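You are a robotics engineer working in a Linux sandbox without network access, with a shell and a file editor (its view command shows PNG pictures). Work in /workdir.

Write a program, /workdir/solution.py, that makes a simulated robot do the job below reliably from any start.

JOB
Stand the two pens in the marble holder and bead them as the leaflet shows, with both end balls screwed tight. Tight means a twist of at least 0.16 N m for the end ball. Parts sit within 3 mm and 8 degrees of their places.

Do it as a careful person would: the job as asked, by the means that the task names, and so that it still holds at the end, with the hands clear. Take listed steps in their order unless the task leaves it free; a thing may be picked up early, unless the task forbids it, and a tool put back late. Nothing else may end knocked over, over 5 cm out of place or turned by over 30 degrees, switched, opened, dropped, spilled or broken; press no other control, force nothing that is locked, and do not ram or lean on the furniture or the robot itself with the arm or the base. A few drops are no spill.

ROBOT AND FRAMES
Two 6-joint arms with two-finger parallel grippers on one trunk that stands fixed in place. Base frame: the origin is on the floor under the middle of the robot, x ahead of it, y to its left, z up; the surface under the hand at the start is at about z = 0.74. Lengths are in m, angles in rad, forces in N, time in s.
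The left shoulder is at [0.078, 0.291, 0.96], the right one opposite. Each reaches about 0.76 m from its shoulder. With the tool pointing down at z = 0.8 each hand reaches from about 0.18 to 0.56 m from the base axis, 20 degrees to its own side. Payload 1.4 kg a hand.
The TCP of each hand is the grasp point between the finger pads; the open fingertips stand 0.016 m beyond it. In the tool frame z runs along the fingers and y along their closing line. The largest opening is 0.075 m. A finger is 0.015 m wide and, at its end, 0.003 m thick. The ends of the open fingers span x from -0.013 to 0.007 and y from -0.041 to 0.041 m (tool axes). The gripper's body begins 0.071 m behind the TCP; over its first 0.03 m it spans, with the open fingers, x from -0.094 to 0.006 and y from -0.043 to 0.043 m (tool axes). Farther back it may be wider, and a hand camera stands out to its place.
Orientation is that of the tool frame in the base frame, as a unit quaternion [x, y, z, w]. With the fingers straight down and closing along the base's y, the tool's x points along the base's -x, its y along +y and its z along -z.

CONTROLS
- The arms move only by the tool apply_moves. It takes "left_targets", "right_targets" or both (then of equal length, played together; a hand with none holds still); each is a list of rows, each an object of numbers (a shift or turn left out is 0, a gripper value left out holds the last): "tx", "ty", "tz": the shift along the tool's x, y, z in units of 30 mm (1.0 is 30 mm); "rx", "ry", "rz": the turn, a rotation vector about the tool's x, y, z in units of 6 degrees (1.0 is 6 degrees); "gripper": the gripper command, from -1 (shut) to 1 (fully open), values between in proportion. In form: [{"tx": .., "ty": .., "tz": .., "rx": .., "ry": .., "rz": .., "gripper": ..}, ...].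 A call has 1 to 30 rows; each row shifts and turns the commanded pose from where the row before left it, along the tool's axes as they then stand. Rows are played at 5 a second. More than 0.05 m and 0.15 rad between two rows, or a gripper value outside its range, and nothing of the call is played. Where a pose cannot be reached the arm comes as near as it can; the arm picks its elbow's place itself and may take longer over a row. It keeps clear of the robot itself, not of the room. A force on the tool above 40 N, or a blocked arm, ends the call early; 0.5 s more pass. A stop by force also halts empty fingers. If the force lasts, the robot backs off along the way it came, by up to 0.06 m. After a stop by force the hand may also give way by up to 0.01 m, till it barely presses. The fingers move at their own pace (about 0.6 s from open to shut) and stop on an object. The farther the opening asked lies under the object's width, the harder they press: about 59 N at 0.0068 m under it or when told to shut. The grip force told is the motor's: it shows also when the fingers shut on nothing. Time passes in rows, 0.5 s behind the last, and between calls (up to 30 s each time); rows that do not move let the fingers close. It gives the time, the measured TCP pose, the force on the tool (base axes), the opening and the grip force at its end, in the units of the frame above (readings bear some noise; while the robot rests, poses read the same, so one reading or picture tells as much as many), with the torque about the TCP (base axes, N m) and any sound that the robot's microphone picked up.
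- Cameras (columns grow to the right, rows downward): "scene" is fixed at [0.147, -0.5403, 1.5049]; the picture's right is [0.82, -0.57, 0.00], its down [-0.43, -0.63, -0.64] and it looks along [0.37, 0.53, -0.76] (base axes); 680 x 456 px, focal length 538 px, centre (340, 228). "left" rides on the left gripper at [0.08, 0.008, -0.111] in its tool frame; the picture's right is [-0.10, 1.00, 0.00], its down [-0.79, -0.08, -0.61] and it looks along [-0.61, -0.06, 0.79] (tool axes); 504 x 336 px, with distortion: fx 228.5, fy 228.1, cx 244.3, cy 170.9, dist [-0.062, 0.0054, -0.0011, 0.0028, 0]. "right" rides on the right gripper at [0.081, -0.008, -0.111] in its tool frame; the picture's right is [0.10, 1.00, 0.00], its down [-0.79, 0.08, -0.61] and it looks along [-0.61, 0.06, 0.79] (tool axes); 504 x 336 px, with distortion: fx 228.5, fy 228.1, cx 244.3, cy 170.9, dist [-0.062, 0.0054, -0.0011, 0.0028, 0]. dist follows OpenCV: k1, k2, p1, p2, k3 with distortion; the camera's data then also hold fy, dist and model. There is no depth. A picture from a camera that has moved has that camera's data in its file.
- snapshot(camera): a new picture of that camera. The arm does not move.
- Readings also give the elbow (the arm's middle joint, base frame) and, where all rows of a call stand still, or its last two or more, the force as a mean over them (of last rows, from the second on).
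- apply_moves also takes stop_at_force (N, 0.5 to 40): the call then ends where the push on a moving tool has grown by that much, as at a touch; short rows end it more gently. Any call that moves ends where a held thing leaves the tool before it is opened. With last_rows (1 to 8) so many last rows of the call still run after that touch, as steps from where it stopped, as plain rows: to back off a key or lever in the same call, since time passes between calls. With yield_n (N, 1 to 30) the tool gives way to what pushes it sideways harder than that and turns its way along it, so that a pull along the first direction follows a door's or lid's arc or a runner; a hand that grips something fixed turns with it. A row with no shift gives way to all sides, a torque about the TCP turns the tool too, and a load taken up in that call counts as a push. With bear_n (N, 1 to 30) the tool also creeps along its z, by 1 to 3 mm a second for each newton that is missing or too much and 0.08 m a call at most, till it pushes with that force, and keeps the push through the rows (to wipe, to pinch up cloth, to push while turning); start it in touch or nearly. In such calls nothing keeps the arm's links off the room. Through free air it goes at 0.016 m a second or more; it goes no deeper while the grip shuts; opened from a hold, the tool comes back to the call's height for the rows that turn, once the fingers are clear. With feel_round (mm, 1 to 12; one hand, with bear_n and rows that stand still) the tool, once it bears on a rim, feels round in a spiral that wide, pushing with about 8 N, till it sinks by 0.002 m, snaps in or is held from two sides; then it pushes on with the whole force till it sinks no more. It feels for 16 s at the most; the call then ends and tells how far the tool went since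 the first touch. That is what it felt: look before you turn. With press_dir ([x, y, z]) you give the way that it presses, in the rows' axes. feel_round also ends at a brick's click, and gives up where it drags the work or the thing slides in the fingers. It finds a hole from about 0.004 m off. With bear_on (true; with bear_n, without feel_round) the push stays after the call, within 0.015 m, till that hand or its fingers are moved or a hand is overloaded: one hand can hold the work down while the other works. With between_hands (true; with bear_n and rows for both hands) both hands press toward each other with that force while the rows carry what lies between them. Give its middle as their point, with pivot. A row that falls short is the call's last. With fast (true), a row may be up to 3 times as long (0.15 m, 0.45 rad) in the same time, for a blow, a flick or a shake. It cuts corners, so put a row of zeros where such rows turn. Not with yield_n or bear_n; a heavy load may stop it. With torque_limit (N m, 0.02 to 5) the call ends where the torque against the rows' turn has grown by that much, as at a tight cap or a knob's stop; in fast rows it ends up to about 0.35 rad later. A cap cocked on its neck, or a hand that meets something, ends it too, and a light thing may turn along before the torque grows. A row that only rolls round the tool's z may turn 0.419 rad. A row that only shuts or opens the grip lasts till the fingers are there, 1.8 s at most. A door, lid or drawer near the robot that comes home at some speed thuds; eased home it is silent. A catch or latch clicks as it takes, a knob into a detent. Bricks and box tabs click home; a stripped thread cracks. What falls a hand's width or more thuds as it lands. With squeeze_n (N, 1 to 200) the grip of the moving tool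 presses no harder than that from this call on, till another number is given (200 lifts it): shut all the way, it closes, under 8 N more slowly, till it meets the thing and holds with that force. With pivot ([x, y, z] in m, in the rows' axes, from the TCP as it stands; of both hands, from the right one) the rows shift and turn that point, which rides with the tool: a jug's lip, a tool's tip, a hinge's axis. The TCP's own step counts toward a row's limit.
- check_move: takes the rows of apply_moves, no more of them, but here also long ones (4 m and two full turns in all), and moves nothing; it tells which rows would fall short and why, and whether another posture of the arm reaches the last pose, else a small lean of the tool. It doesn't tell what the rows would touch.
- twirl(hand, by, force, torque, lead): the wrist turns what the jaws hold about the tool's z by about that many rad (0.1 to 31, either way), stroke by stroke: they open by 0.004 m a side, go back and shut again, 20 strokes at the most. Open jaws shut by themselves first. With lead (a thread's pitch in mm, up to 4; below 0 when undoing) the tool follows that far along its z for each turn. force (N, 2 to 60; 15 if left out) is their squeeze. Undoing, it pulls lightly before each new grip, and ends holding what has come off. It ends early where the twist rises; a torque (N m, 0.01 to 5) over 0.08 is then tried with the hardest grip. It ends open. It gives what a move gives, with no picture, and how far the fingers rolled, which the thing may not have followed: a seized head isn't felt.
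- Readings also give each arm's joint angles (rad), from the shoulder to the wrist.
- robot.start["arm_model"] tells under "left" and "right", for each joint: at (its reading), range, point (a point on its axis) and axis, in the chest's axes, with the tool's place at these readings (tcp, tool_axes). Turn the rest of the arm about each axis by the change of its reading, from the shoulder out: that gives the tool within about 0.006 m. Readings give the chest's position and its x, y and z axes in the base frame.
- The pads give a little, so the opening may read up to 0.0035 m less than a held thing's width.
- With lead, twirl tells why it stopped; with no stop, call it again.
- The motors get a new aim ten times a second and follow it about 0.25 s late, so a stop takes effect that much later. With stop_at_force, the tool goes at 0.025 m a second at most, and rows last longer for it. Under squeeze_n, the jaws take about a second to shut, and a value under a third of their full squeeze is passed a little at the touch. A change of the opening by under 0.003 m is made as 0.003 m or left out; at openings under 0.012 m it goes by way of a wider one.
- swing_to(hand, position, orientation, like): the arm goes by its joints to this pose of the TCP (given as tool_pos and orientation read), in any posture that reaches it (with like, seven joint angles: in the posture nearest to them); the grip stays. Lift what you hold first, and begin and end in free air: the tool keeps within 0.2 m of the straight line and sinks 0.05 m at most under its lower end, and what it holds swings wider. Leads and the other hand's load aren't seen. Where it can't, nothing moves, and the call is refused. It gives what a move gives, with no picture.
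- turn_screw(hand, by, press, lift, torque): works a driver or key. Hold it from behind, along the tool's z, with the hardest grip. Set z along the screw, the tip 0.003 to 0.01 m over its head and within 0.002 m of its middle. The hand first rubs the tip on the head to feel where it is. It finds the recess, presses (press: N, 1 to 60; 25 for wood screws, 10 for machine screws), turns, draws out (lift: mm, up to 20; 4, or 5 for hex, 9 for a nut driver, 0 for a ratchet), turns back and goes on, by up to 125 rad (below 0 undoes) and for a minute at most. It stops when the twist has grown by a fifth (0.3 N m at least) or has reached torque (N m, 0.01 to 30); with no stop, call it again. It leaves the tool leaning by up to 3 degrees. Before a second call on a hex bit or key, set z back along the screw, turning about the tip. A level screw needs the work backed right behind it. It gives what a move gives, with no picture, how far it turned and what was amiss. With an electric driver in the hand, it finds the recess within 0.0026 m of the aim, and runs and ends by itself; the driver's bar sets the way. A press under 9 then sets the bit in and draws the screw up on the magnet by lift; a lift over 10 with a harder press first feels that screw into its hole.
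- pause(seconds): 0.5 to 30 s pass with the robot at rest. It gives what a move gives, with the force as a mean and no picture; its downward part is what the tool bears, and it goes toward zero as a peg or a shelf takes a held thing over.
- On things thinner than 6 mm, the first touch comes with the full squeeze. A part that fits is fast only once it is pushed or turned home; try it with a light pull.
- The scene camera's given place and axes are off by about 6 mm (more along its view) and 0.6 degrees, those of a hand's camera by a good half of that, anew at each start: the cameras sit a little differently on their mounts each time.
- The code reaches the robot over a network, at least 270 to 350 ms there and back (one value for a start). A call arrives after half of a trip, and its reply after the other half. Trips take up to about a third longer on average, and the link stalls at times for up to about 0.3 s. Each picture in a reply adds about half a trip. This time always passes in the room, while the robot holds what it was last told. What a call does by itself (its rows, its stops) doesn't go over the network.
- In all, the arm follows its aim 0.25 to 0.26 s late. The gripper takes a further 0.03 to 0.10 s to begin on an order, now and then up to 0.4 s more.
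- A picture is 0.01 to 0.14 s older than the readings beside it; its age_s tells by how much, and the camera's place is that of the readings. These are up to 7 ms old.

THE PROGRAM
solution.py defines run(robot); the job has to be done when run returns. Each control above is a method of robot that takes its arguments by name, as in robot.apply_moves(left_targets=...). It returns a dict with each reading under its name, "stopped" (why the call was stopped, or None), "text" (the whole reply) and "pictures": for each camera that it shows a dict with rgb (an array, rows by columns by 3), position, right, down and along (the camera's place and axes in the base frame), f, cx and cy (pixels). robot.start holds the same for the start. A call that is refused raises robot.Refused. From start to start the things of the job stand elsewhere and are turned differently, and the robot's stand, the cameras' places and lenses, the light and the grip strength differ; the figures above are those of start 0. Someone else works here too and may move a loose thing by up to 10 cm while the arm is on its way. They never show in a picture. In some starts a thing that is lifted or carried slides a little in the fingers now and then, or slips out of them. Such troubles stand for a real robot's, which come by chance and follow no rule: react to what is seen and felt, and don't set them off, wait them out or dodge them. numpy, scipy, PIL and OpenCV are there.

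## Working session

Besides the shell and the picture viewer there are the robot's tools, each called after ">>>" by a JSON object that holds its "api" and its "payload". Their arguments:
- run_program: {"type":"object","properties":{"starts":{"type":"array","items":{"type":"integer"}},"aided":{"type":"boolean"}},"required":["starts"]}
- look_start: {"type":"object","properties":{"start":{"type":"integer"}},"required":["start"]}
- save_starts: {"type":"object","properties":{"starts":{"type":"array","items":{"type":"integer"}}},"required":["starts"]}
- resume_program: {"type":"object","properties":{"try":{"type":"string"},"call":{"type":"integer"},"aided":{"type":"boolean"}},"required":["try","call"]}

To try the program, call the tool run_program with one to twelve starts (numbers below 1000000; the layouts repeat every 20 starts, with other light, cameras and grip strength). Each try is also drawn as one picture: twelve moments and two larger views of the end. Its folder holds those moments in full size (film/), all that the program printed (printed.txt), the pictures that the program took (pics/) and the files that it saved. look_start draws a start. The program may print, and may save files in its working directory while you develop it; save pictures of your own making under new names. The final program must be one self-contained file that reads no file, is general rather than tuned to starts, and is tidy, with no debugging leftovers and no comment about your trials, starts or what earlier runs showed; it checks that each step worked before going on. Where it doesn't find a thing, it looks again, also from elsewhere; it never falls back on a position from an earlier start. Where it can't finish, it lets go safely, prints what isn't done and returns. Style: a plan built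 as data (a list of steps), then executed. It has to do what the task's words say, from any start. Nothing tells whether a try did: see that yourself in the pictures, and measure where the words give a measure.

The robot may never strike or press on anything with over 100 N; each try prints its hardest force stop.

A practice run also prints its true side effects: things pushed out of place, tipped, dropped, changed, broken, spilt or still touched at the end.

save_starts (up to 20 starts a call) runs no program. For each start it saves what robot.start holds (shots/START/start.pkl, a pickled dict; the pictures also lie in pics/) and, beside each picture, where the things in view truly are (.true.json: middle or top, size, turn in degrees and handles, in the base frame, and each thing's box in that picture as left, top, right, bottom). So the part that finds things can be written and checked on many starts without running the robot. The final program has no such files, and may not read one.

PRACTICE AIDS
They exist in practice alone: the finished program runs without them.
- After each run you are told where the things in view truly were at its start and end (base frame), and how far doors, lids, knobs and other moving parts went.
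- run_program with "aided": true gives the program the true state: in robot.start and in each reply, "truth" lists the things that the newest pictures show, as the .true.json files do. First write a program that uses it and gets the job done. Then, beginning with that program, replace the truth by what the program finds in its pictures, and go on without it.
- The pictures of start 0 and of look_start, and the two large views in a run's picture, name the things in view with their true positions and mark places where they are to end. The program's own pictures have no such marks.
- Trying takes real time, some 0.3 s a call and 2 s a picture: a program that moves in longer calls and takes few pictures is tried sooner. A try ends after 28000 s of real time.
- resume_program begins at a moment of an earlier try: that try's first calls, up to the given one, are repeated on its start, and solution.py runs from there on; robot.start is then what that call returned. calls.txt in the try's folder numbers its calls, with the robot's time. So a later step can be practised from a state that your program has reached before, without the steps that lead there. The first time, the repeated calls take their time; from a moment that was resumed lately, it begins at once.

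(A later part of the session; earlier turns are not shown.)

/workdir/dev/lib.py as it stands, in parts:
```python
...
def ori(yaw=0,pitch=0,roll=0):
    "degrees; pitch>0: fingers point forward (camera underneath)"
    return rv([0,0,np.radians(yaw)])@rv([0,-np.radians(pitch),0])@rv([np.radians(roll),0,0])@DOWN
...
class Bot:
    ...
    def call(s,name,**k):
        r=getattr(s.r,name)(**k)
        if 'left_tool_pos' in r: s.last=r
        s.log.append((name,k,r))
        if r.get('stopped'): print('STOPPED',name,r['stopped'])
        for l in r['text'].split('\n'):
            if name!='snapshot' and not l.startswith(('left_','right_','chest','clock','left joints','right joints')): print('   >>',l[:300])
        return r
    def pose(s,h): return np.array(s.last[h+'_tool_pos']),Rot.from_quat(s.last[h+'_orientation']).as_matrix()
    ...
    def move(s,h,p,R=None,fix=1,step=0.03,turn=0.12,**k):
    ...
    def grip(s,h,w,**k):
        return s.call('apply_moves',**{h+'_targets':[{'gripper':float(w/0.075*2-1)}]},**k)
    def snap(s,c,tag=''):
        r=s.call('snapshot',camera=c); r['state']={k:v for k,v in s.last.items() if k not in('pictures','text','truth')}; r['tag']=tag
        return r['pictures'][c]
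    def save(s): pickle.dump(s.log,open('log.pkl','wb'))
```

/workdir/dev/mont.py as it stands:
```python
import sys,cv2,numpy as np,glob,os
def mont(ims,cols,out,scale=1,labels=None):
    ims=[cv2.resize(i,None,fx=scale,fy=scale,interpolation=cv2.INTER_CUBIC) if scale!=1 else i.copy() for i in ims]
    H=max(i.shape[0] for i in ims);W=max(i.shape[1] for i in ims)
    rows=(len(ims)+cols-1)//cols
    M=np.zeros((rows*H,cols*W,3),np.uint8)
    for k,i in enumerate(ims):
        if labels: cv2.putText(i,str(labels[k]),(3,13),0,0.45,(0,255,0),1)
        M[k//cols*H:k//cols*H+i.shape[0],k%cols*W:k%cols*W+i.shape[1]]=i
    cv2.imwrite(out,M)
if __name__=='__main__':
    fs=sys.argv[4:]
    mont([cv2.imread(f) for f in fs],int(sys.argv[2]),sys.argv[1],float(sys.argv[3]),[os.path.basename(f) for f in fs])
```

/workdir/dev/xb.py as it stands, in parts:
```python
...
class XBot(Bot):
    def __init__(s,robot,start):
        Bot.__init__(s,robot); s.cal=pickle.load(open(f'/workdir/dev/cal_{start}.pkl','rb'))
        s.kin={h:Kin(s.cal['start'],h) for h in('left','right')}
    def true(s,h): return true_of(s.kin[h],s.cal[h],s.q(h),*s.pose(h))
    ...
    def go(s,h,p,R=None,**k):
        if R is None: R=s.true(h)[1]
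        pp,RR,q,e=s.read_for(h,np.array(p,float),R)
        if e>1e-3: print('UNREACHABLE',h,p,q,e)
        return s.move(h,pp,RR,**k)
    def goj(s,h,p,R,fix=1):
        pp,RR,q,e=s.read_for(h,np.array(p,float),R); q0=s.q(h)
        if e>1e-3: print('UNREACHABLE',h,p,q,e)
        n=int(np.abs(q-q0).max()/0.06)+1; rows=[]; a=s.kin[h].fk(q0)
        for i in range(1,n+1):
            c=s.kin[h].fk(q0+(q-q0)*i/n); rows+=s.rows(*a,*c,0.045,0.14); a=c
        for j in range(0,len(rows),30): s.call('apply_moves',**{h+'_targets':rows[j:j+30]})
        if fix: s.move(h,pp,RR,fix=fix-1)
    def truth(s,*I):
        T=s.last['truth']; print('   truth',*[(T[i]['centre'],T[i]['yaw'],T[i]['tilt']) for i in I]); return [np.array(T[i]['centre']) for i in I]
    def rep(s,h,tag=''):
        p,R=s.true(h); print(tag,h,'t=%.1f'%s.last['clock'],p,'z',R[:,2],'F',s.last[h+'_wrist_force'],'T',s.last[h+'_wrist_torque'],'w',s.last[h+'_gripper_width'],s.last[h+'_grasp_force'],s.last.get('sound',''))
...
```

View /workdir/tmp/a.png

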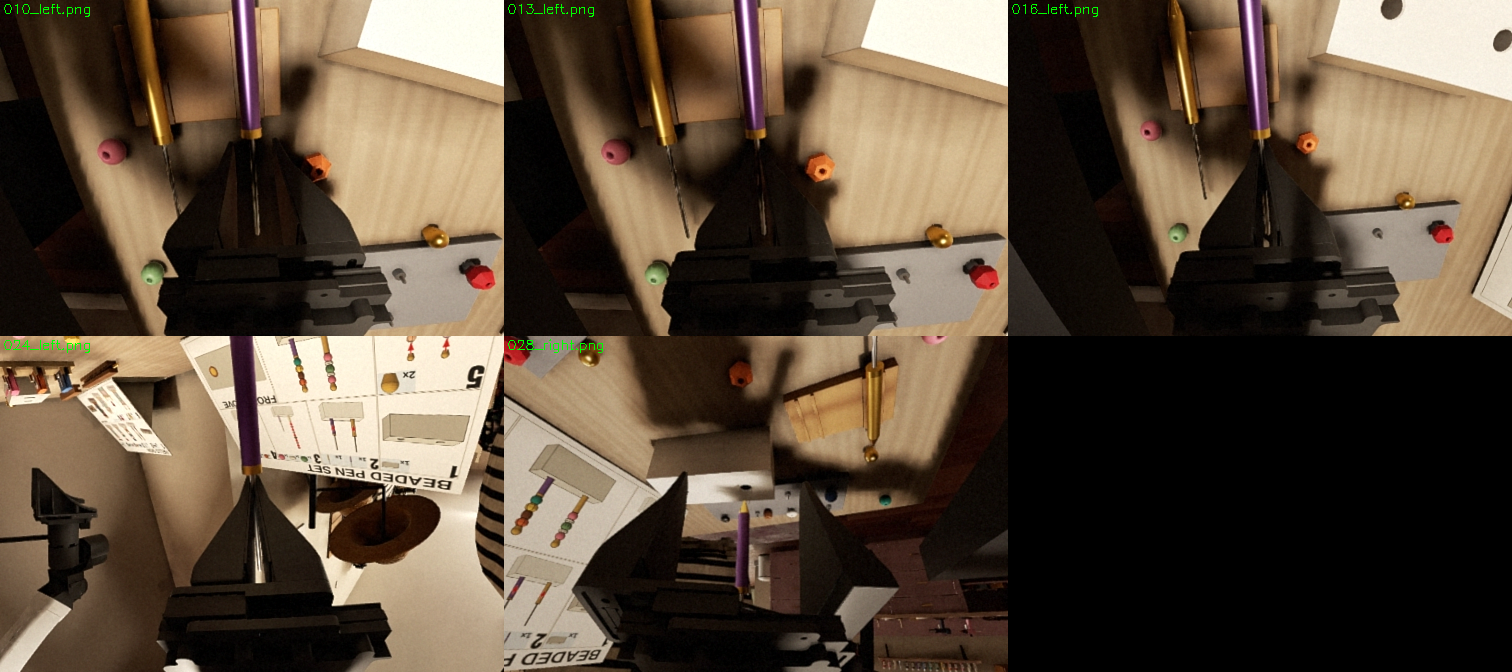

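```bash
cd /workdir; cat > solution.py <<'EOF'
import sys; sys.path.insert(0,'/workdir/dev')
from xb import *
Z=np.array([0,0,1.])
def run(robot):
    b=XBot(robot,15)
    b.call('pause',seconds=0.5)
    try:
        h='left'
        p,R=b.true(h); b.go(h,p+[0.002,0.001,0],R); b.truth(0,7)
        for i in range(9):
            p,R=b.pose(h)
            r=b.move(h,p-Z*0.008,R,fix=0,step=0.004,stop_at_force=12); b.rep(h); b.truth(0,7)
            if r['stopped']: break
        b.snap('right')
        b.grip(h,0.02); b.rep(h,'open'); b.truth(0,7); b.snap('right');b.snap(h)
    finally: b.save()
EOF
```

```text
(no output)
```

>>> {"api": "resume_program", "payload": {"try": "010_start15", "call": 22, "aided": true}}

```text
start 15: the program ran to its end; ended at 63 s after 16 calls; force stops 0; side effects: none; picture: runs/011_start15/film.png
truly, at the start (base frame, m): marble pen holder middle [0.409, 0.103, 0.768], turned 165.0 degrees; beadable pen middle [0.243, 0.059, 0.758], turned -179.0 degrees; round bead middle [0.329, -0.202, 0.748], turned -45.0 degrees; disc bead middle [0.365, 0.272, 0.759], turned -99.0 degrees; melon bead middle [0.203, -0.068, 0.748], turned -79.0 degrees; disc bead middle [0.291, -0.079, 0.759], turned -88.0 degrees; round bead middle [0.202, 0.044, 0.748], turned 85.0 degrees; beadable pen middle [0.297, 0.059, 0.758], turned 1.0 degrees; round bead middle [0.22, 0.3, 0.748], turned 94.0 degrees; hexagon bead middle [0.393, -0.219, 0.748], turned -14.0 degrees; barrel bead middle [0.404, 0.259, 0.758], turned 148.0 degrees; hexagon bead middle [0.338, 0.024, 0.748], turned 165.0 degrees; end ball middle [0.243, 0.169, 0.749], turned -10.0 degrees; end ball middle [0.435, -0.042, 0.749], turned 151.0 degrees;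 spare bead middle [0.297, 0.226, 0.763], turned -99.0 degrees; pen rest middle [0.27, 0.088, 0.747], turned -90.0 degrees
truly, at the end (base frame, m): marble pen holder middle [0.409, 0.103, 0.768], turned 165.0 degrees; beadable pen middle [0.243, 0.059, 0.758], turned -180.0 degrees; round bead middle [0.329, -0.202, 0.748], turned -45.0 degrees; disc bead middle [0.365, 0.272, 0.759], turned -99.0 degrees; melon bead middle [0.203, -0.068, 0.748], turned -79.0 degrees; disc bead middle [0.291, -0.079, 0.759], turned -88.0 degrees; round bead middle [0.202, 0.044, 0.748], turned 85.0 degrees; beadable pen middle [0.374, 0.112, 0.827], turned -37.0 degrees; round bead middle [0.22, 0.3, 0.748], turned 94.0 degrees; hexagon bead middle [0.393, -0.219, 0.748], turned -14.0 degrees; barrel bead middle [0.404, 0.259, 0.758], turned 148.0 degrees; hexagon bead middle [0.338, 0.024, 0.748], turned 165.0 degrees; end ball middle [0.243, 0.169, 0.749], turned -10.0 degrees; end ball middle [0.435, -0.042, 0.749], turned 151.0 degrees; pen rest middle [0.27, 0.088, 0.747], turned -90.0 degrees; spare bead middle [0.297, 0.226, 0.763], turned -99.0 degrees
   truth ([0.409, 0.103, 0.768], 165.0, 0) ([0.376, 0.113, 0.894], -39.0, 1)
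 left t=47.8 [0.3746 0.1142 0.9054] z [ 0.7391 -0.6242 -0.2532] F [-0.6, 0.9, 1.3] T [0.01, 0.05, -0.06] w 0.0022 50.1 
   truth ([0.409, 0.103, 0.768], 165.0, 0) ([0.376, 0.113, 0.887], -39.0, 1)
 left t=49.3 [0.3752 0.1141 0.8976] z [ 0.7413 -0.622  -0.2524] F [0.7, 0.9, 3.4] T [0.06, 0.08, 0.01] w 0.0022 49.6 
   truth ([0.409, 0.103, 0.768], 165.0, 0) ([0.377, 0.112, 0.88], -39.0, 1)
 left t=50.7 [0.3759 0.1137 0.889 ] z [ 0.7389 -0.624  -0.2543] F [-1.1, 1.0, 2.2] T [0.02, 0.06, 0.0] w 0.0022 50.0 
   truth ([0.409, 0.103, 0.768], 165.0, 0) ([0.377, 0.112, 0.871], -39.0, 1)
 left t=52.2 [0.3747 0.1136 0.8797] z [ 0.7377 -0.6228 -0.2606] F [-2.3, 3.8, 5.0] T [0.26, 0.42, 0.0] w 0.0022 49.8 
   truth ([0.409, 0.103, 0.768], 165.0, 0) ([0.375, 0.112, 0.863], -39.0, 0)
 left t=53.7 [0.375  0.1132 0.8704] z [ 0.7369 -0.6224 -0.2638] F [-0.9, 1.2, 3.6] T [0.08, 0.17, -0.01] w 0.0022 50.2 
   truth ([0.409, 0.103, 0.768], 165.0, 0) ([0.375, 0.112, 0.853], -38.0, 1)
 left t=55.2 [0.3754 0.114  0.8623] z [ 0.7388 -0.6218 -0.2599] F [-1.1, -0.1, 2.6] T [0.05, 0.11, -0.02] w 0.0022 50.0 
   truth ([0.409, 0.103, 0.768], 165.0, 0) ([0.375, 0.112, 0.846], -38.0, 0)
 left t=56.7 [0.3757 0.114  0.8529] z [ 0.7382 -0.6204 -0.2648] F [-2.5, 0.8, 3.2] T [0.08, 0.12, 0.02] w 0.0022 49.8 
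   truth ([0.409, 0.103, 0.768], 165.0, 0) ([0.375, 0.112, 0.837], -38.0, 1)
 left t=58.3 [0.376  0.1137 0.8453] z [ 0.7373 -0.6215 -0.2648] F [-2.4, 1.7, 3.7] T [0.12, 0.15, -0.02] w 0.0022 50.4 
   truth ([0.409, 0.103, 0.768], 165.0, 0) ([0.375, 0.112, 0.83], -38.0, 1)
STOPPED apply_moves stopped in row 3 (left hand): the force on the tool changed by as much as was asked; the commanded pose now lies on the row's line, as far along as the tool got
   >> stopped in row 3 (left hand): the force on the tool changed by as much as was asked; the commanded pose now lies on the row's line, as far along as the tool got
 left t=59.9 [0.376  0.1127 0.8415] z [ 0.739  -0.6233 -0.2555] F [-5.8, 4.2, 5.6] T [0.31, 0.37, 0.06] w 0.0022 50.2 
   truth ([0.409, 0.103, 0.768], 165.0, 0) ([0.375, 0.112, 0.827], -37.0, 1)
open left t=61.8 [0.3776 0.113  0.8403] z [ 0.7435 -0.6193 -0.2523] F [-0.7, 1.6, 2.5] T [-0.08, 0.03, -0.03] w 0.0201 0.1 
   truth ([0.409, 0.103, 0.768], 165.0, 0) ([0.374, 0.112, 0.827], -37.0, 0)
```

```bash
cd /workdir; tail -2 runs/011_start15/calls.txt; cat > solution.py <<'EOF'
import sys; sys.path.insert(0,'/workdir/dev')
from xb import *
Z=np.array([0,0,1.])
def run(robot):
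    b=XBot(robot,15)
    b.call('pause',seconds=0.5)
    try:
        h='left'
        p,R=b.true(h); b.go(h,p-R[:,2]*0.04,R)
        b.goj(h,[0.32,0.16,0.96],ori(-40,30))
        P=np.array([0.3745,0.112,0.908])
        b.goj(h,P+Z*0.03,ori(-30)); b.snap(h); b.snap('right')
        b.go(h,P-Z*0.01,ori(-30),step=0.01); b.snap(h)
        b.grip(h,0); b.rep(h,'shut'); b.truth(0,7)
        for i in range(3):
            b.call('apply_moves',left_targets=[{'rz':1}]*3); b.rep(h,'turn'); b.truth(0,7)
        b.call('apply_moves',left_targets=[{'tz':-0.1}]*3); b.rep(h,'pull'); b.truth(0,7)
        b.call('apply_moves',left_targets=[{'tz':0.1}]*6); b.rep(h,'push'); b.truth(0,7)
        b.call('apply_moves',left_targets=[{'tz':0.1}]*3); b.rep(h,'push'); b.truth(0,7)
        b.call('apply_moves',left_targets=[{'rz':-1}]*3); b.rep(h,'turn'); b.truth(0,7)
        b.call('apply_moves',left_targets=[{'tz':-0.1}]*9); b.rep(h,'pull'); b.truth(0,7)
        b.grip(h,0.03); b.truth(0,7)
        b.go(h,P+Z*0.04,ori(-30))
        B=np.array([0.22,0.3,0.748])
        b.goj(h,B+Z*0.2,ori(0)); b.goj(h,B+Z*0.05,ori(0)); b.snap(h); b.truth(8)
        b.go(h,B+Z*0.011,ori(0),step=0.01); b.snap(h); b.rep(h,'at')
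        b.grip(h,0); b.rep(h,'shut'); b.truth(8); b.snap(h)
        b.go(h,B+Z*0.2,ori(0)); b.truth(8)
        b.goj(h,P+Z*0.03,ori(-30)); b.snap(h); b.snap('right'); b.rep(h); b.truth(0,7,8)
    finally: b.save()
EOF
```

```text
37 62.2 s snapshot
38 62.7 s snapshot
```

>>> {"api": "resume_program", "payload": {"try": "011_start15", "call": 38, "aided": true}}

```text
start 15: the program ran to its end; ended at 125 s after 41 calls; force stops 0; side effects: none; picture: runs/012_start15/film.png
truly, at the start (base frame, m): marble pen holder middle [0.409, 0.103, 0.768], turned 165.0 degrees; beadable pen middle [0.243, 0.059, 0.758], turned -179.0 degrees; round bead middle [0.329, -0.202, 0.748], turned -45.0 degrees; disc bead middle [0.365, 0.272, 0.759], turned -99.0 degrees; melon bead middle [0.203, -0.068, 0.748], turned -79.0 degrees; disc bead middle [0.291, -0.079, 0.759], turned -88.0 degrees; round bead middle [0.202, 0.044, 0.748], turned 85.0 degrees; beadable pen middle [0.297, 0.059, 0.758], turned 1.0 degrees; round bead middle [0.22, 0.3, 0.748], turned 94.0 degrees; hexagon bead middle [0.393, -0.219, 0.748], turned -14.0 degrees; barrel bead middle [0.404, 0.259, 0.758], turned 148.0 degrees; hexagon bead middle [0.338, 0.024, 0.748], turned 165.0 degrees; end ball middle [0.243, 0.169, 0.749], turned -10.0 degrees; end ball middle [0.435, -0.042, 0.749], turned 151.0 degrees; spare bead middle [0.297, 0.226, 0.763], turned -99.0 degrees; pen rest middle [0.27, 0.088, 0.747], turned -90.0 degrees
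truly, at the end (base frame, m): marble pen holder middle [0.414, 0.097, 0.768], turned 167.0 degrees; beadable pen middle [0.243, 0.059, 0.758], turned -180.0 degrees; round bead middle [0.329, -0.202, 0.748], turned -45.0 degrees; disc bead middle [0.365, 0.272, 0.759], turned -99.0 degrees; melon bead middle [0.203, -0.068, 0.748], turned -79.0 degrees; disc bead middle [0.291, -0.079, 0.759], turned -88.0 degrees; round bead middle [0.202, 0.044, 0.748], turned 85.0 degrees; beadable pen middle [0.38, 0.104, 0.827], turned -32.0 degrees; round bead middle [0.22, 0.3, 0.748], turned 94.0 degrees; hexagon bead middle [0.393, -0.219, 0.748], turned -14.0 degrees; barrel bead middle [0.404, 0.259, 0.758], turned 148.0 degrees; hexagon bead middle [0.338, 0.024, 0.748], turned 165.0 degrees; end ball middle [0.243, 0.169, 0.749], turned -10.0 degrees; end ball middle [0.435, -0.042, 0.749], turned 151.0 degrees; pen rest middle [0.27, 0.088, 0.747], turned -90.0 degrees; bead board middle [0.382, -0.104, 0.751], turned -88.0 degrees
67.0, 0) ([0.38, 0.104, 0.827], -32.0, 2)
push left t=92.5 [0.325  0.1579 0.9551] z [ 0.3811 -0.315  -0.8692] F [0.1, 0.1, 1.6] T [0.03, 0.03, 0.0] w 0.0 36.7 
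   truth ([0.414, 0.097, 0.768], 167.0, 0) ([0.38, 0.104, 0.827], -32.0, 2)
push left t=94.0 [0.3292 0.1556 0.9476] z [ 0.3826 -0.3134 -0.8692] F [0.9, 0.5, 1.1] T [0.03, 0.04, 0.01] w 0.0 36.4 
   truth ([0.414, 0.097, 0.768], 167.0, 0) ([0.38, 0.104, 0.827], -32.0, 2)
   >> left hand out of reach, approached as far as the arm can: row 2 (row 2: the arm would meet the other arm; short by 0.0 m and 0.07 rad)
turn left t=95.3 [0.3293 0.1546 0.9471] z [ 0.386  -0.3146 -0.8672] F [-2.4, 1.1, -1.7] T [0.04, -0.05, 0.01] w 0.0 36.6 
   truth ([0.414, 0.097, 0.768], 167.0, 0) ([0.38, 0.104, 0.827], -32.0, 2)
pull left t=98.0 [0.3187 0.1635 0.9671] z [ 0.3836 -0.3166 -0.8675] F [-0.6, -0.4, -1.6] T [-0.02, -0.07, -0.01] w 0.0 36.7 
   truth ([0.414, 0.097, 0.768], 167.0, 0) ([0.38, 0.104, 0.827], -32.0, 2)
   truth ([0.414, 0.097, 0.768], 167.0, 0) ([0.38, 0.104, 0.827], -32.0, 2)
   >> left hand out of reach, approached as far as the arm can: row 1 (row 1: the arm would meet the other arm; short by 0.008 m and 0.105 rad)
   >> left hand out of reach, approached as far as the arm can: row 1 (row 1: the arm would meet the other arm; short by 0.007 m and 0.105 rad)
   >> left hand out of reach, approached as far as the arm can: row 10 (row 10: the arm would meet the robot's body; short by 0.008 m and 0.0 rad)
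   >> left hand out of reach, approached as far as the arm can: row 1 (row 1: the arm would meet the robot's body; short by 0.02 m and 0.0 rad)
   truth ([0.22, 0.3, 0.748], 94.0, 0)
   >> left hand out of reach, approached as far as the arm can: row 1 (row 1: the arm would meet the robot's body; short by 0.011 m and 0.0 rad)
   >> left hand out of reach, approached as far as the arm can: row 1 (row 1: the arm would meet the robot's body; short by 0.01 m and 0.0 rad)
at left t=113.3 [0.2306 0.3011 0.8377] z [-0.0075 -0.0018 -1.    ] F [-0.3, 1.0, 2.0] T [-0.01, 0.02, 0.02] w 0.03 0.0 
shut left t=115.3 [0.2306 0.3018 0.8379] z [-0.0074 -0.0018 -1.    ] F [-2.4, -1.3, 0.0] T [0.01, 0.03, 0.04] w 0.0 38.5 
   truth ([0.22, 0.3, 0.748], 94.0, 0)
   truth ([0.22, 0.3, 0.748], 94.0, 0)
 left t=123.7 [0.3737 0.1125 0.9377] z [-0.0058  0.0013 -1.    ] F [-5.7, 4.3, -2.3] T [0.03, -0.04, -0.03] w 0.0 38.9 
   truth ([0.414, 0.097, 0.768], 167.0, 0) ([0.38, 0.104, 0.827], -32.0, 2) ([0.22, 0.3, 0.748], 94.0, 0)
```

```bash
cd /workdir; R=$(ls -d runs/* | tail -1); F=($(ls $R/pics/*.png)); python3 dev/mont.py tmp/a.png 3 1 ${F[@]: -8}; tail -1 $R/calls.txt
```

```text
79 124.7 s snapshot
```

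View /workdir/tmp/a.png

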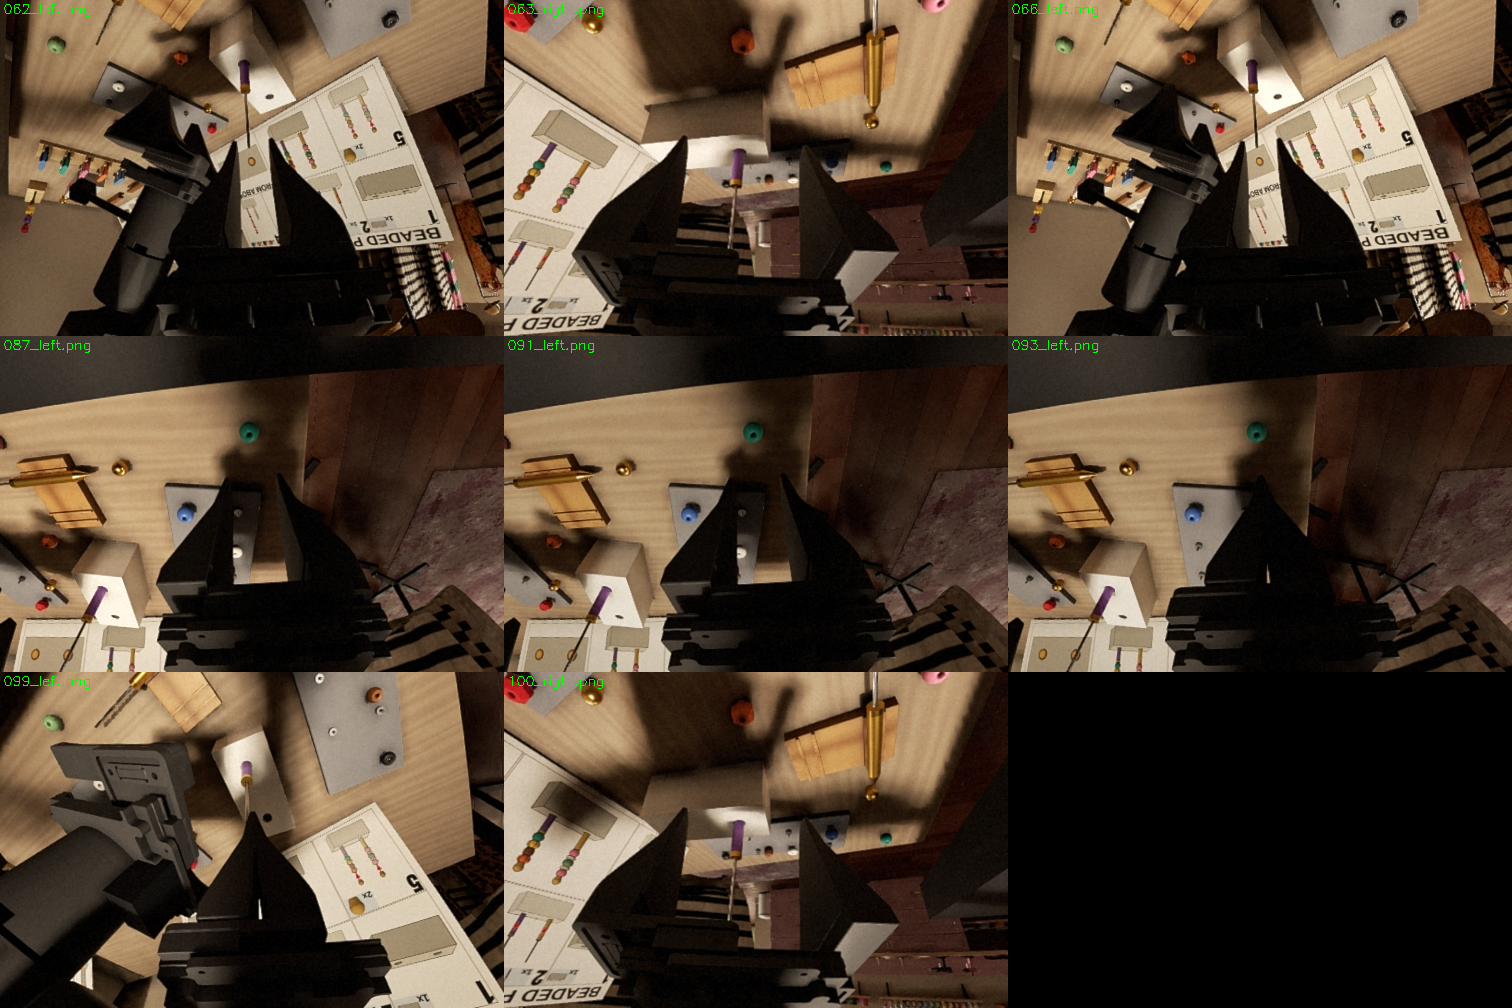

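```bash
cd /workdir; ls; ls runs dev; cat dev/lib.py dev/xb.py dev/aik.py; cat solution.py
```

```text
dev
pics
runs
shots
solution.py
start0
tmp
dev:
__pycache__
aik.py
cal0.py
cal_0.pkl
cal_14.pkl
cal_15.pkl
cal_7.pkl
data.py
gt.py
lib.py
mont.py
showlog.py
sweep.py
t1.py
t2.py
t3.py
t4.py
t5.py
t6.py
t7.py
t8.py
tips.py
xb.py

runs:
002_start0
003_start0
004_start0
004_start14
004_start7
005_start0
006_start0
007_start15
008_start15
009_start15
010_start15
011_start15
012_start15
import numpy as np, pickle, os, cv2
from scipy.spatial.transform import Rotation as Rot
np.set_printoptions(precision=4, suppress=True, linewidth=200)
DOWN=np.array([[-1.,0,0],[0,1,0],[0,0,-1]])
def rv(v): return cv2.Rodrigues(np.asarray(v,float))[0]
def logR(R): return Rot.from_matrix(R).as_rotvec()
def ori(yaw=0,pitch=0,roll=0):
    "degrees; pitch>0: fingers point forward (camera underneath)"
    return rv([0,0,np.radians(yaw)])@rv([0,-np.radians(pitch),0])@rv([np.radians(roll),0,0])@DOWN
J=[0,1,3,4,5,6]
class Kin:
    def __init__(s,start,h):
        m=start['arm_model'][h]; c=np.array([0,0,0.96])
        s.at=np.array(m['at'])[J]; s.rng=np.array(m['range'])[J]
        s.pt=np.array(m['point'])[J]+c; s.ax=np.array(m['axis'])[J]; s.ax/=np.linalg.norm(s.ax,axis=1)[:,None]
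        s.tcp=np.array(m['tcp'])+c; s.R=Rot.from_matrix(np.array(m['tool_axes']).T).as_matrix()
    def fk(s,q,full=False):
        R=np.eye(3); t=np.zeros(3); P=[];A=[]
        for i in range(6):
            P.append(R@s.pt[i]+t); A.append(R@s.ax[i])
            r=rv(s.ax[i]*(q[i]-s.at[i])); t=R@(s.pt[i]-r@s.pt[i])+t; R=R@r
        if full: return R@s.tcp+t,R@s.R,np.array(P),np.array(A)
        return R@s.tcp+t,R@s.R
    def ik(s,p,R,q0=None,it=60):
        q=np.array(s.at if q0 is None else q0,float)
        for _ in range(it):
            pp,RR,P,A=s.fk(q,True)
            e=np.r_[p-pp,0.2*logR(R@RR.T)]
            if np.linalg.norm(e)<1e-5: break
            Jm=np.vstack([np.cross(A,pp-P).T,0.2*A.T])
            dq=np.linalg.solve(Jm.T@Jm+1e-5*np.eye(6),Jm.T@e)
            q=np.clip(q+dq*min(1,0.4/np.abs(dq).max()),s.rng[:,0],s.rng[:,1])
        return q,np.linalg.norm(e)
class Bot:
    def __init__(s,robot):
        s.r=robot; s.last=robot.start; s.log=[('start',{},robot.start)]
        s.kin={h:Kin(robot.start,h) for h in('left','right')} if 'arm_model' in robot.start else None
    def call(s,name,**k):
        r=getattr(s.r,name)(**k)
        if 'left_tool_pos' in r: s.last=r
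        s.log.append((name,k,r))
        if r.get('stopped'): print('STOPPED',name,r['stopped'])
        for l in r['text'].split('\n'):
            if name!='snapshot' and not l.startswith(('left_','right_','chest','clock','left joints','right joints')): print('   >>',l[:300])
        return r
    def pose(s,h): return np.array(s.last[h+'_tool_pos']),Rot.from_quat(s.last[h+'_orientation']).as_matrix()
    def q(s,h): return np.array(s.last[h+'_joint angles'])[J]
    def rows(s,p0,R0,p,R,step=0.03,turn=0.12):
        w=logR(R0.T@R); n=int(max(1,np.ceil(np.linalg.norm(p-p0)/step),np.ceil(np.linalg.norm(w)/turn)))
        out=[]
        for i in range(n):
            Ri=R0@rv(w*i/n); d=Ri.T@(p-p0)/n/0.03; t=w/n/np.radians(6)
            out.append(dict(zip(['tx','ty','tz','rx','ry','rz'],map(float,np.r_[d,t]))))
        return out
    def move(s,h,p,R=None,fix=1,step=0.03,turn=0.12,**k):
        p=np.array(p,float)
        for i in range(fix+1):
            p0,R0=s.pose(h)
            if R is None: R=R0
            if i and np.linalg.norm(p-p0)<0.001 and np.linalg.norm(logR(R0.T@R))<0.01: break
            rows=s.rows(p0,R0,p,R,step,turn)
            for j in range(0,len(rows),30):
                r=s.call('apply_moves',**{h+'_targets':rows[j:j+30]},**k)
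                if r['stopped']: return r
        return s.last
    def grip(s,h,w,**k):
        return s.call('apply_moves',**{h+'_targets':[{'gripper':float(w/0.075*2-1)}]},**k)
    def snap(s,c,tag=''):
        r=s.call('snapshot',camera=c); r['state']={k:v for k,v in s.last.items() if k not in('pictures','text','truth')}; r['tag']=tag
        return r['pictures'][c]
    def save(s): pickle.dump(s.log,open('log.pkl','wb'))
from lib import *
CR={'right':np.array([[0.0971,-0.7873,-0.6089],[0.9953,0.0768,0.0594],[0,-0.6118,0.791]]),'left':np.array([[-0.0971,-0.7873,-0.6089],[0.9953,-0.0768,-0.0594],[0,-0.6118,0.791]])}
CT={'right':np.array([0.0804,-0.008,-0.1113]),'left':np.array([0.0804,0.008,-0.1113])}
def grav(P,A,tcp):
    pts=[((P[1]+P[2])/2,1.4,2),((P[2]+P[3])/2,1.0,3),(P[3]*.5+P[4]*.5,0.45,4),(P[5],0.4,5),(P[5]*.6+tcp*.4,0.7,6)]
    return np.array([sum(A[i]@np.cross(c-P[i],[0,0,-9.81*m]) for c,m,n in pts if i<n) for i in range(6)])
def true_of(kin,x,q,t,R):
    tcp,_,P,A=kin.fk(q,True); dq=x['off']+x['sag']*grav(P,A,tcp)+x['gain']*(q-[.5,.2,1.8,.9,1.57,0])
    for i in range(5,-1,-1):
        r=rv(A[i]*dq[i]); t=P[i]+r@(t-P[i]); R=r@R
    r=rv(x['br']); return P[0]+r@(t-P[0])+x['bt'],r@R
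class XBot(Bot):
    def __init__(s,robot,start):
        Bot.__init__(s,robot); s.cal=pickle.load(open(f'/workdir/dev/cal_{start}.pkl','rb'))
        s.kin={h:Kin(s.cal['start'],h) for h in('left','right')}
    def true(s,h): return true_of(s.kin[h],s.cal[h],s.q(h),*s.pose(h))
    def read_for(s,h,p,R,q0=None):
        pp,RR=np.array(p,float),R; q=s.q(h) if q0 is None else q0
        for _ in range(4):
            q,e=s.kin[h].ik(pp,RR,q); t,T=true_of(s.kin[h],s.cal[h],q,pp,RR); pp=pp+p-t; RR=R@T.T@RR
        return pp,RR,q,e
    def go(s,h,p,R=None,**k):
        if R is None: R=s.true(h)[1]
        pp,RR,q,e=s.read_for(h,np.array(p,float),R)
        if e>1e-3: print('UNREACHABLE',h,p,q,e)
        return s.move(h,pp,RR,**k)
    def goj(s,h,p,R,fix=1):
        pp,RR,q,e=s.read_for(h,np.array(p,float),R); q0=s.q(h)
        if e>1e-3: print('UNREACHABLE',h,p,q,e)
        n=int(np.abs(q-q0).max()/0.06)+1; rows=[]; a=s.kin[h].fk(q0)
        for i in range(1,n+1):
            c=s.kin[h].fk(q0+(q-q0)*i/n); rows+=s.rows(*a,*c,0.045,0.14); a=c
        for j in range(0,len(rows),30): s.call('apply_moves',**{h+'_targets':rows[j:j+30]})
        if fix: s.move(h,pp,RR,fix=fix-1)
    def truth(s,*I):
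        T=s.last['truth']; print('   truth',*[(T[i]['centre'],T[i]['yaw'],T[i]['tilt']) for i in I]); return [np.array(T[i]['centre']) for i in I]
    def rep(s,h,tag=''):
        p,R=s.true(h); print(tag,h,'t=%.1f'%s.last['clock'],p,'z',R[:,2],'F',s.last[h+'_wrist_force'],'T',s.last[h+'_wrist_torque'],'w',s.last[h+'_gripper_width'],s.last[h+'_grasp_force'],s.last.get('sound',''))
def extra(r): return ' | '.join(l for l in r['text'].split('\n') if not l.startswith(('left_','right_','chest','clock')))
from lib import *
import json
LO=np.array([-2.583,-1.536,0.035,-1.536,0.035,-2.059]); HI=np.array([3.019,2.059,3.054,1.536,3.107,2.059])
def ik(h,p,R):
    sg=1 if h=='right' else -1
    p=np.asarray(p,float); x,z=R[...,:,0],R[...,:,2]
    w=p-0.0443*x-0.1662*z-[0.06,-sg*0.3,0.96]
    az=np.arctan2(w[...,1],w[...,0]); c,s=np.cos(az),np.sin(az)
    loc=lambda v:(v[...,0]*c+v[...,1]*s,v[...,1]*c-v[...,0]*s,v[...,2])
    zr,zn,zz=loc(z); phi=np.arctan2(zr,zz)%(2*np.pi)
    q5=np.pi/2-sg*np.arcsin(np.clip(zn,-1,1))
    r=np.hypot(w[...,0],w[...,1])-0.02-0.074*np.sin(phi); hh=w[...,2]-0.074*np.cos(phi)
    d2=r*r+hh*hh; ce=(d2-0.264**2-0.2523**2)/(2*0.264*0.2523); e=np.arccos(np.clip(ce,-1,1))
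    q2=np.arctan2(r,hh)-np.arctan2(0.2523*np.sin(e),0.264+0.2523*np.cos(e)); q3=e+0.24; q4=phi-q2-q3
    along=lambda v:loc(v)[0]*np.cos(phi)-loc(v)[2]*np.sin(phi)
    q6=sg*np.arctan2(-along(R[...,:,1]),along(x))
    q=np.stack([sg*az,q2,q3,q4,q5,q6],-1)
    m=np.minimum(np.minimum(q-LO,HI-q).min(-1),e-0.25)
    return q,np.where(ce>1,-1,m)
def layout(s):
    T=json.load(open(f'/workdir/shots/{s}/pics/000_scene.true.json'))['things']; return T
if __name__=='__main__':
    st=pickle.load(open('/workdir/shots/0/start.pkl','rb')); rng=np.random.default_rng(0)
    for h in('left','right'):
        k=Kin(st,h)
        for i in range(3):
            q=k.at+rng.uniform(-.4,.4,6); p,R=k.fk(q); print(h,ik(h,p,R)[0]-q)
import sys; sys.path.insert(0,'/workdir/dev')
from xb import *
Z=np.array([0,0,1.])
def run(robot):
    b=XBot(robot,15)
    b.call('pause',seconds=0.5)
    try:
        h='left'
        p,R=b.true(h); b.go(h,p-R[:,2]*0.04,R)
        b.goj(h,[0.32,0.16,0.96],ori(-40,30))
        P=np.array([0.3745,0.112,0.908])
        b.goj(h,P+Z*0.03,ori(-30)); b.snap(h); b.snap('right')
        b.go(h,P-Z*0.01,ori(-30),step=0.01); b.snap(h)
        b.grip(h,0); b.rep(h,'shut'); b.truth(0,7)
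        for i in range(3):
            b.call('apply_moves',left_targets=[{'rz':1}]*3); b.rep(h,'turn'); b.truth(0,7)
        b.call('apply_moves',left_targets=[{'tz':-0.1}]*3); b.rep(h,'pull'); b.truth(0,7)
        b.call('apply_moves',left_targets=[{'tz':0.1}]*6); b.rep(h,'push'); b.truth(0,7)
        b.call('apply_moves',left_targets=[{'tz':0.1}]*3); b.rep(h,'push'); b.truth(0,7)
        b.call('apply_moves',left_targets=[{'rz':-1}]*3); b.rep(h,'turn'); b.truth(0,7)
        b.call('apply_moves',left_targets=[{'tz':-0.1}]*9); b.rep(h,'pull'); b.truth(0,7)
        b.grip(h,0.03); b.truth(0,7)
        b.go(h,P+Z*0.04,ori(-30))
        B=np.array([0.22,0.3,0.748])
        b.goj(h,B+Z*0.2,ori(0)); b.goj(h,B+Z*0.05,ori(0)); b.snap(h); b.truth(8)
        b.go(h,B+Z*0.011,ori(0),step=0.01); b.snap(h); b.rep(h,'at')
        b.grip(h,0); b.rep(h,'shut'); b.truth(8); b.snap(h)
        b.go(h,B+Z*0.2,ori(0)); b.truth(8)
        b.goj(h,P+Z*0.03,ori(-30)); b.snap(h); b.snap('right'); b.rep(h); b.truth(0,7,8)
    finally: b.save()
```

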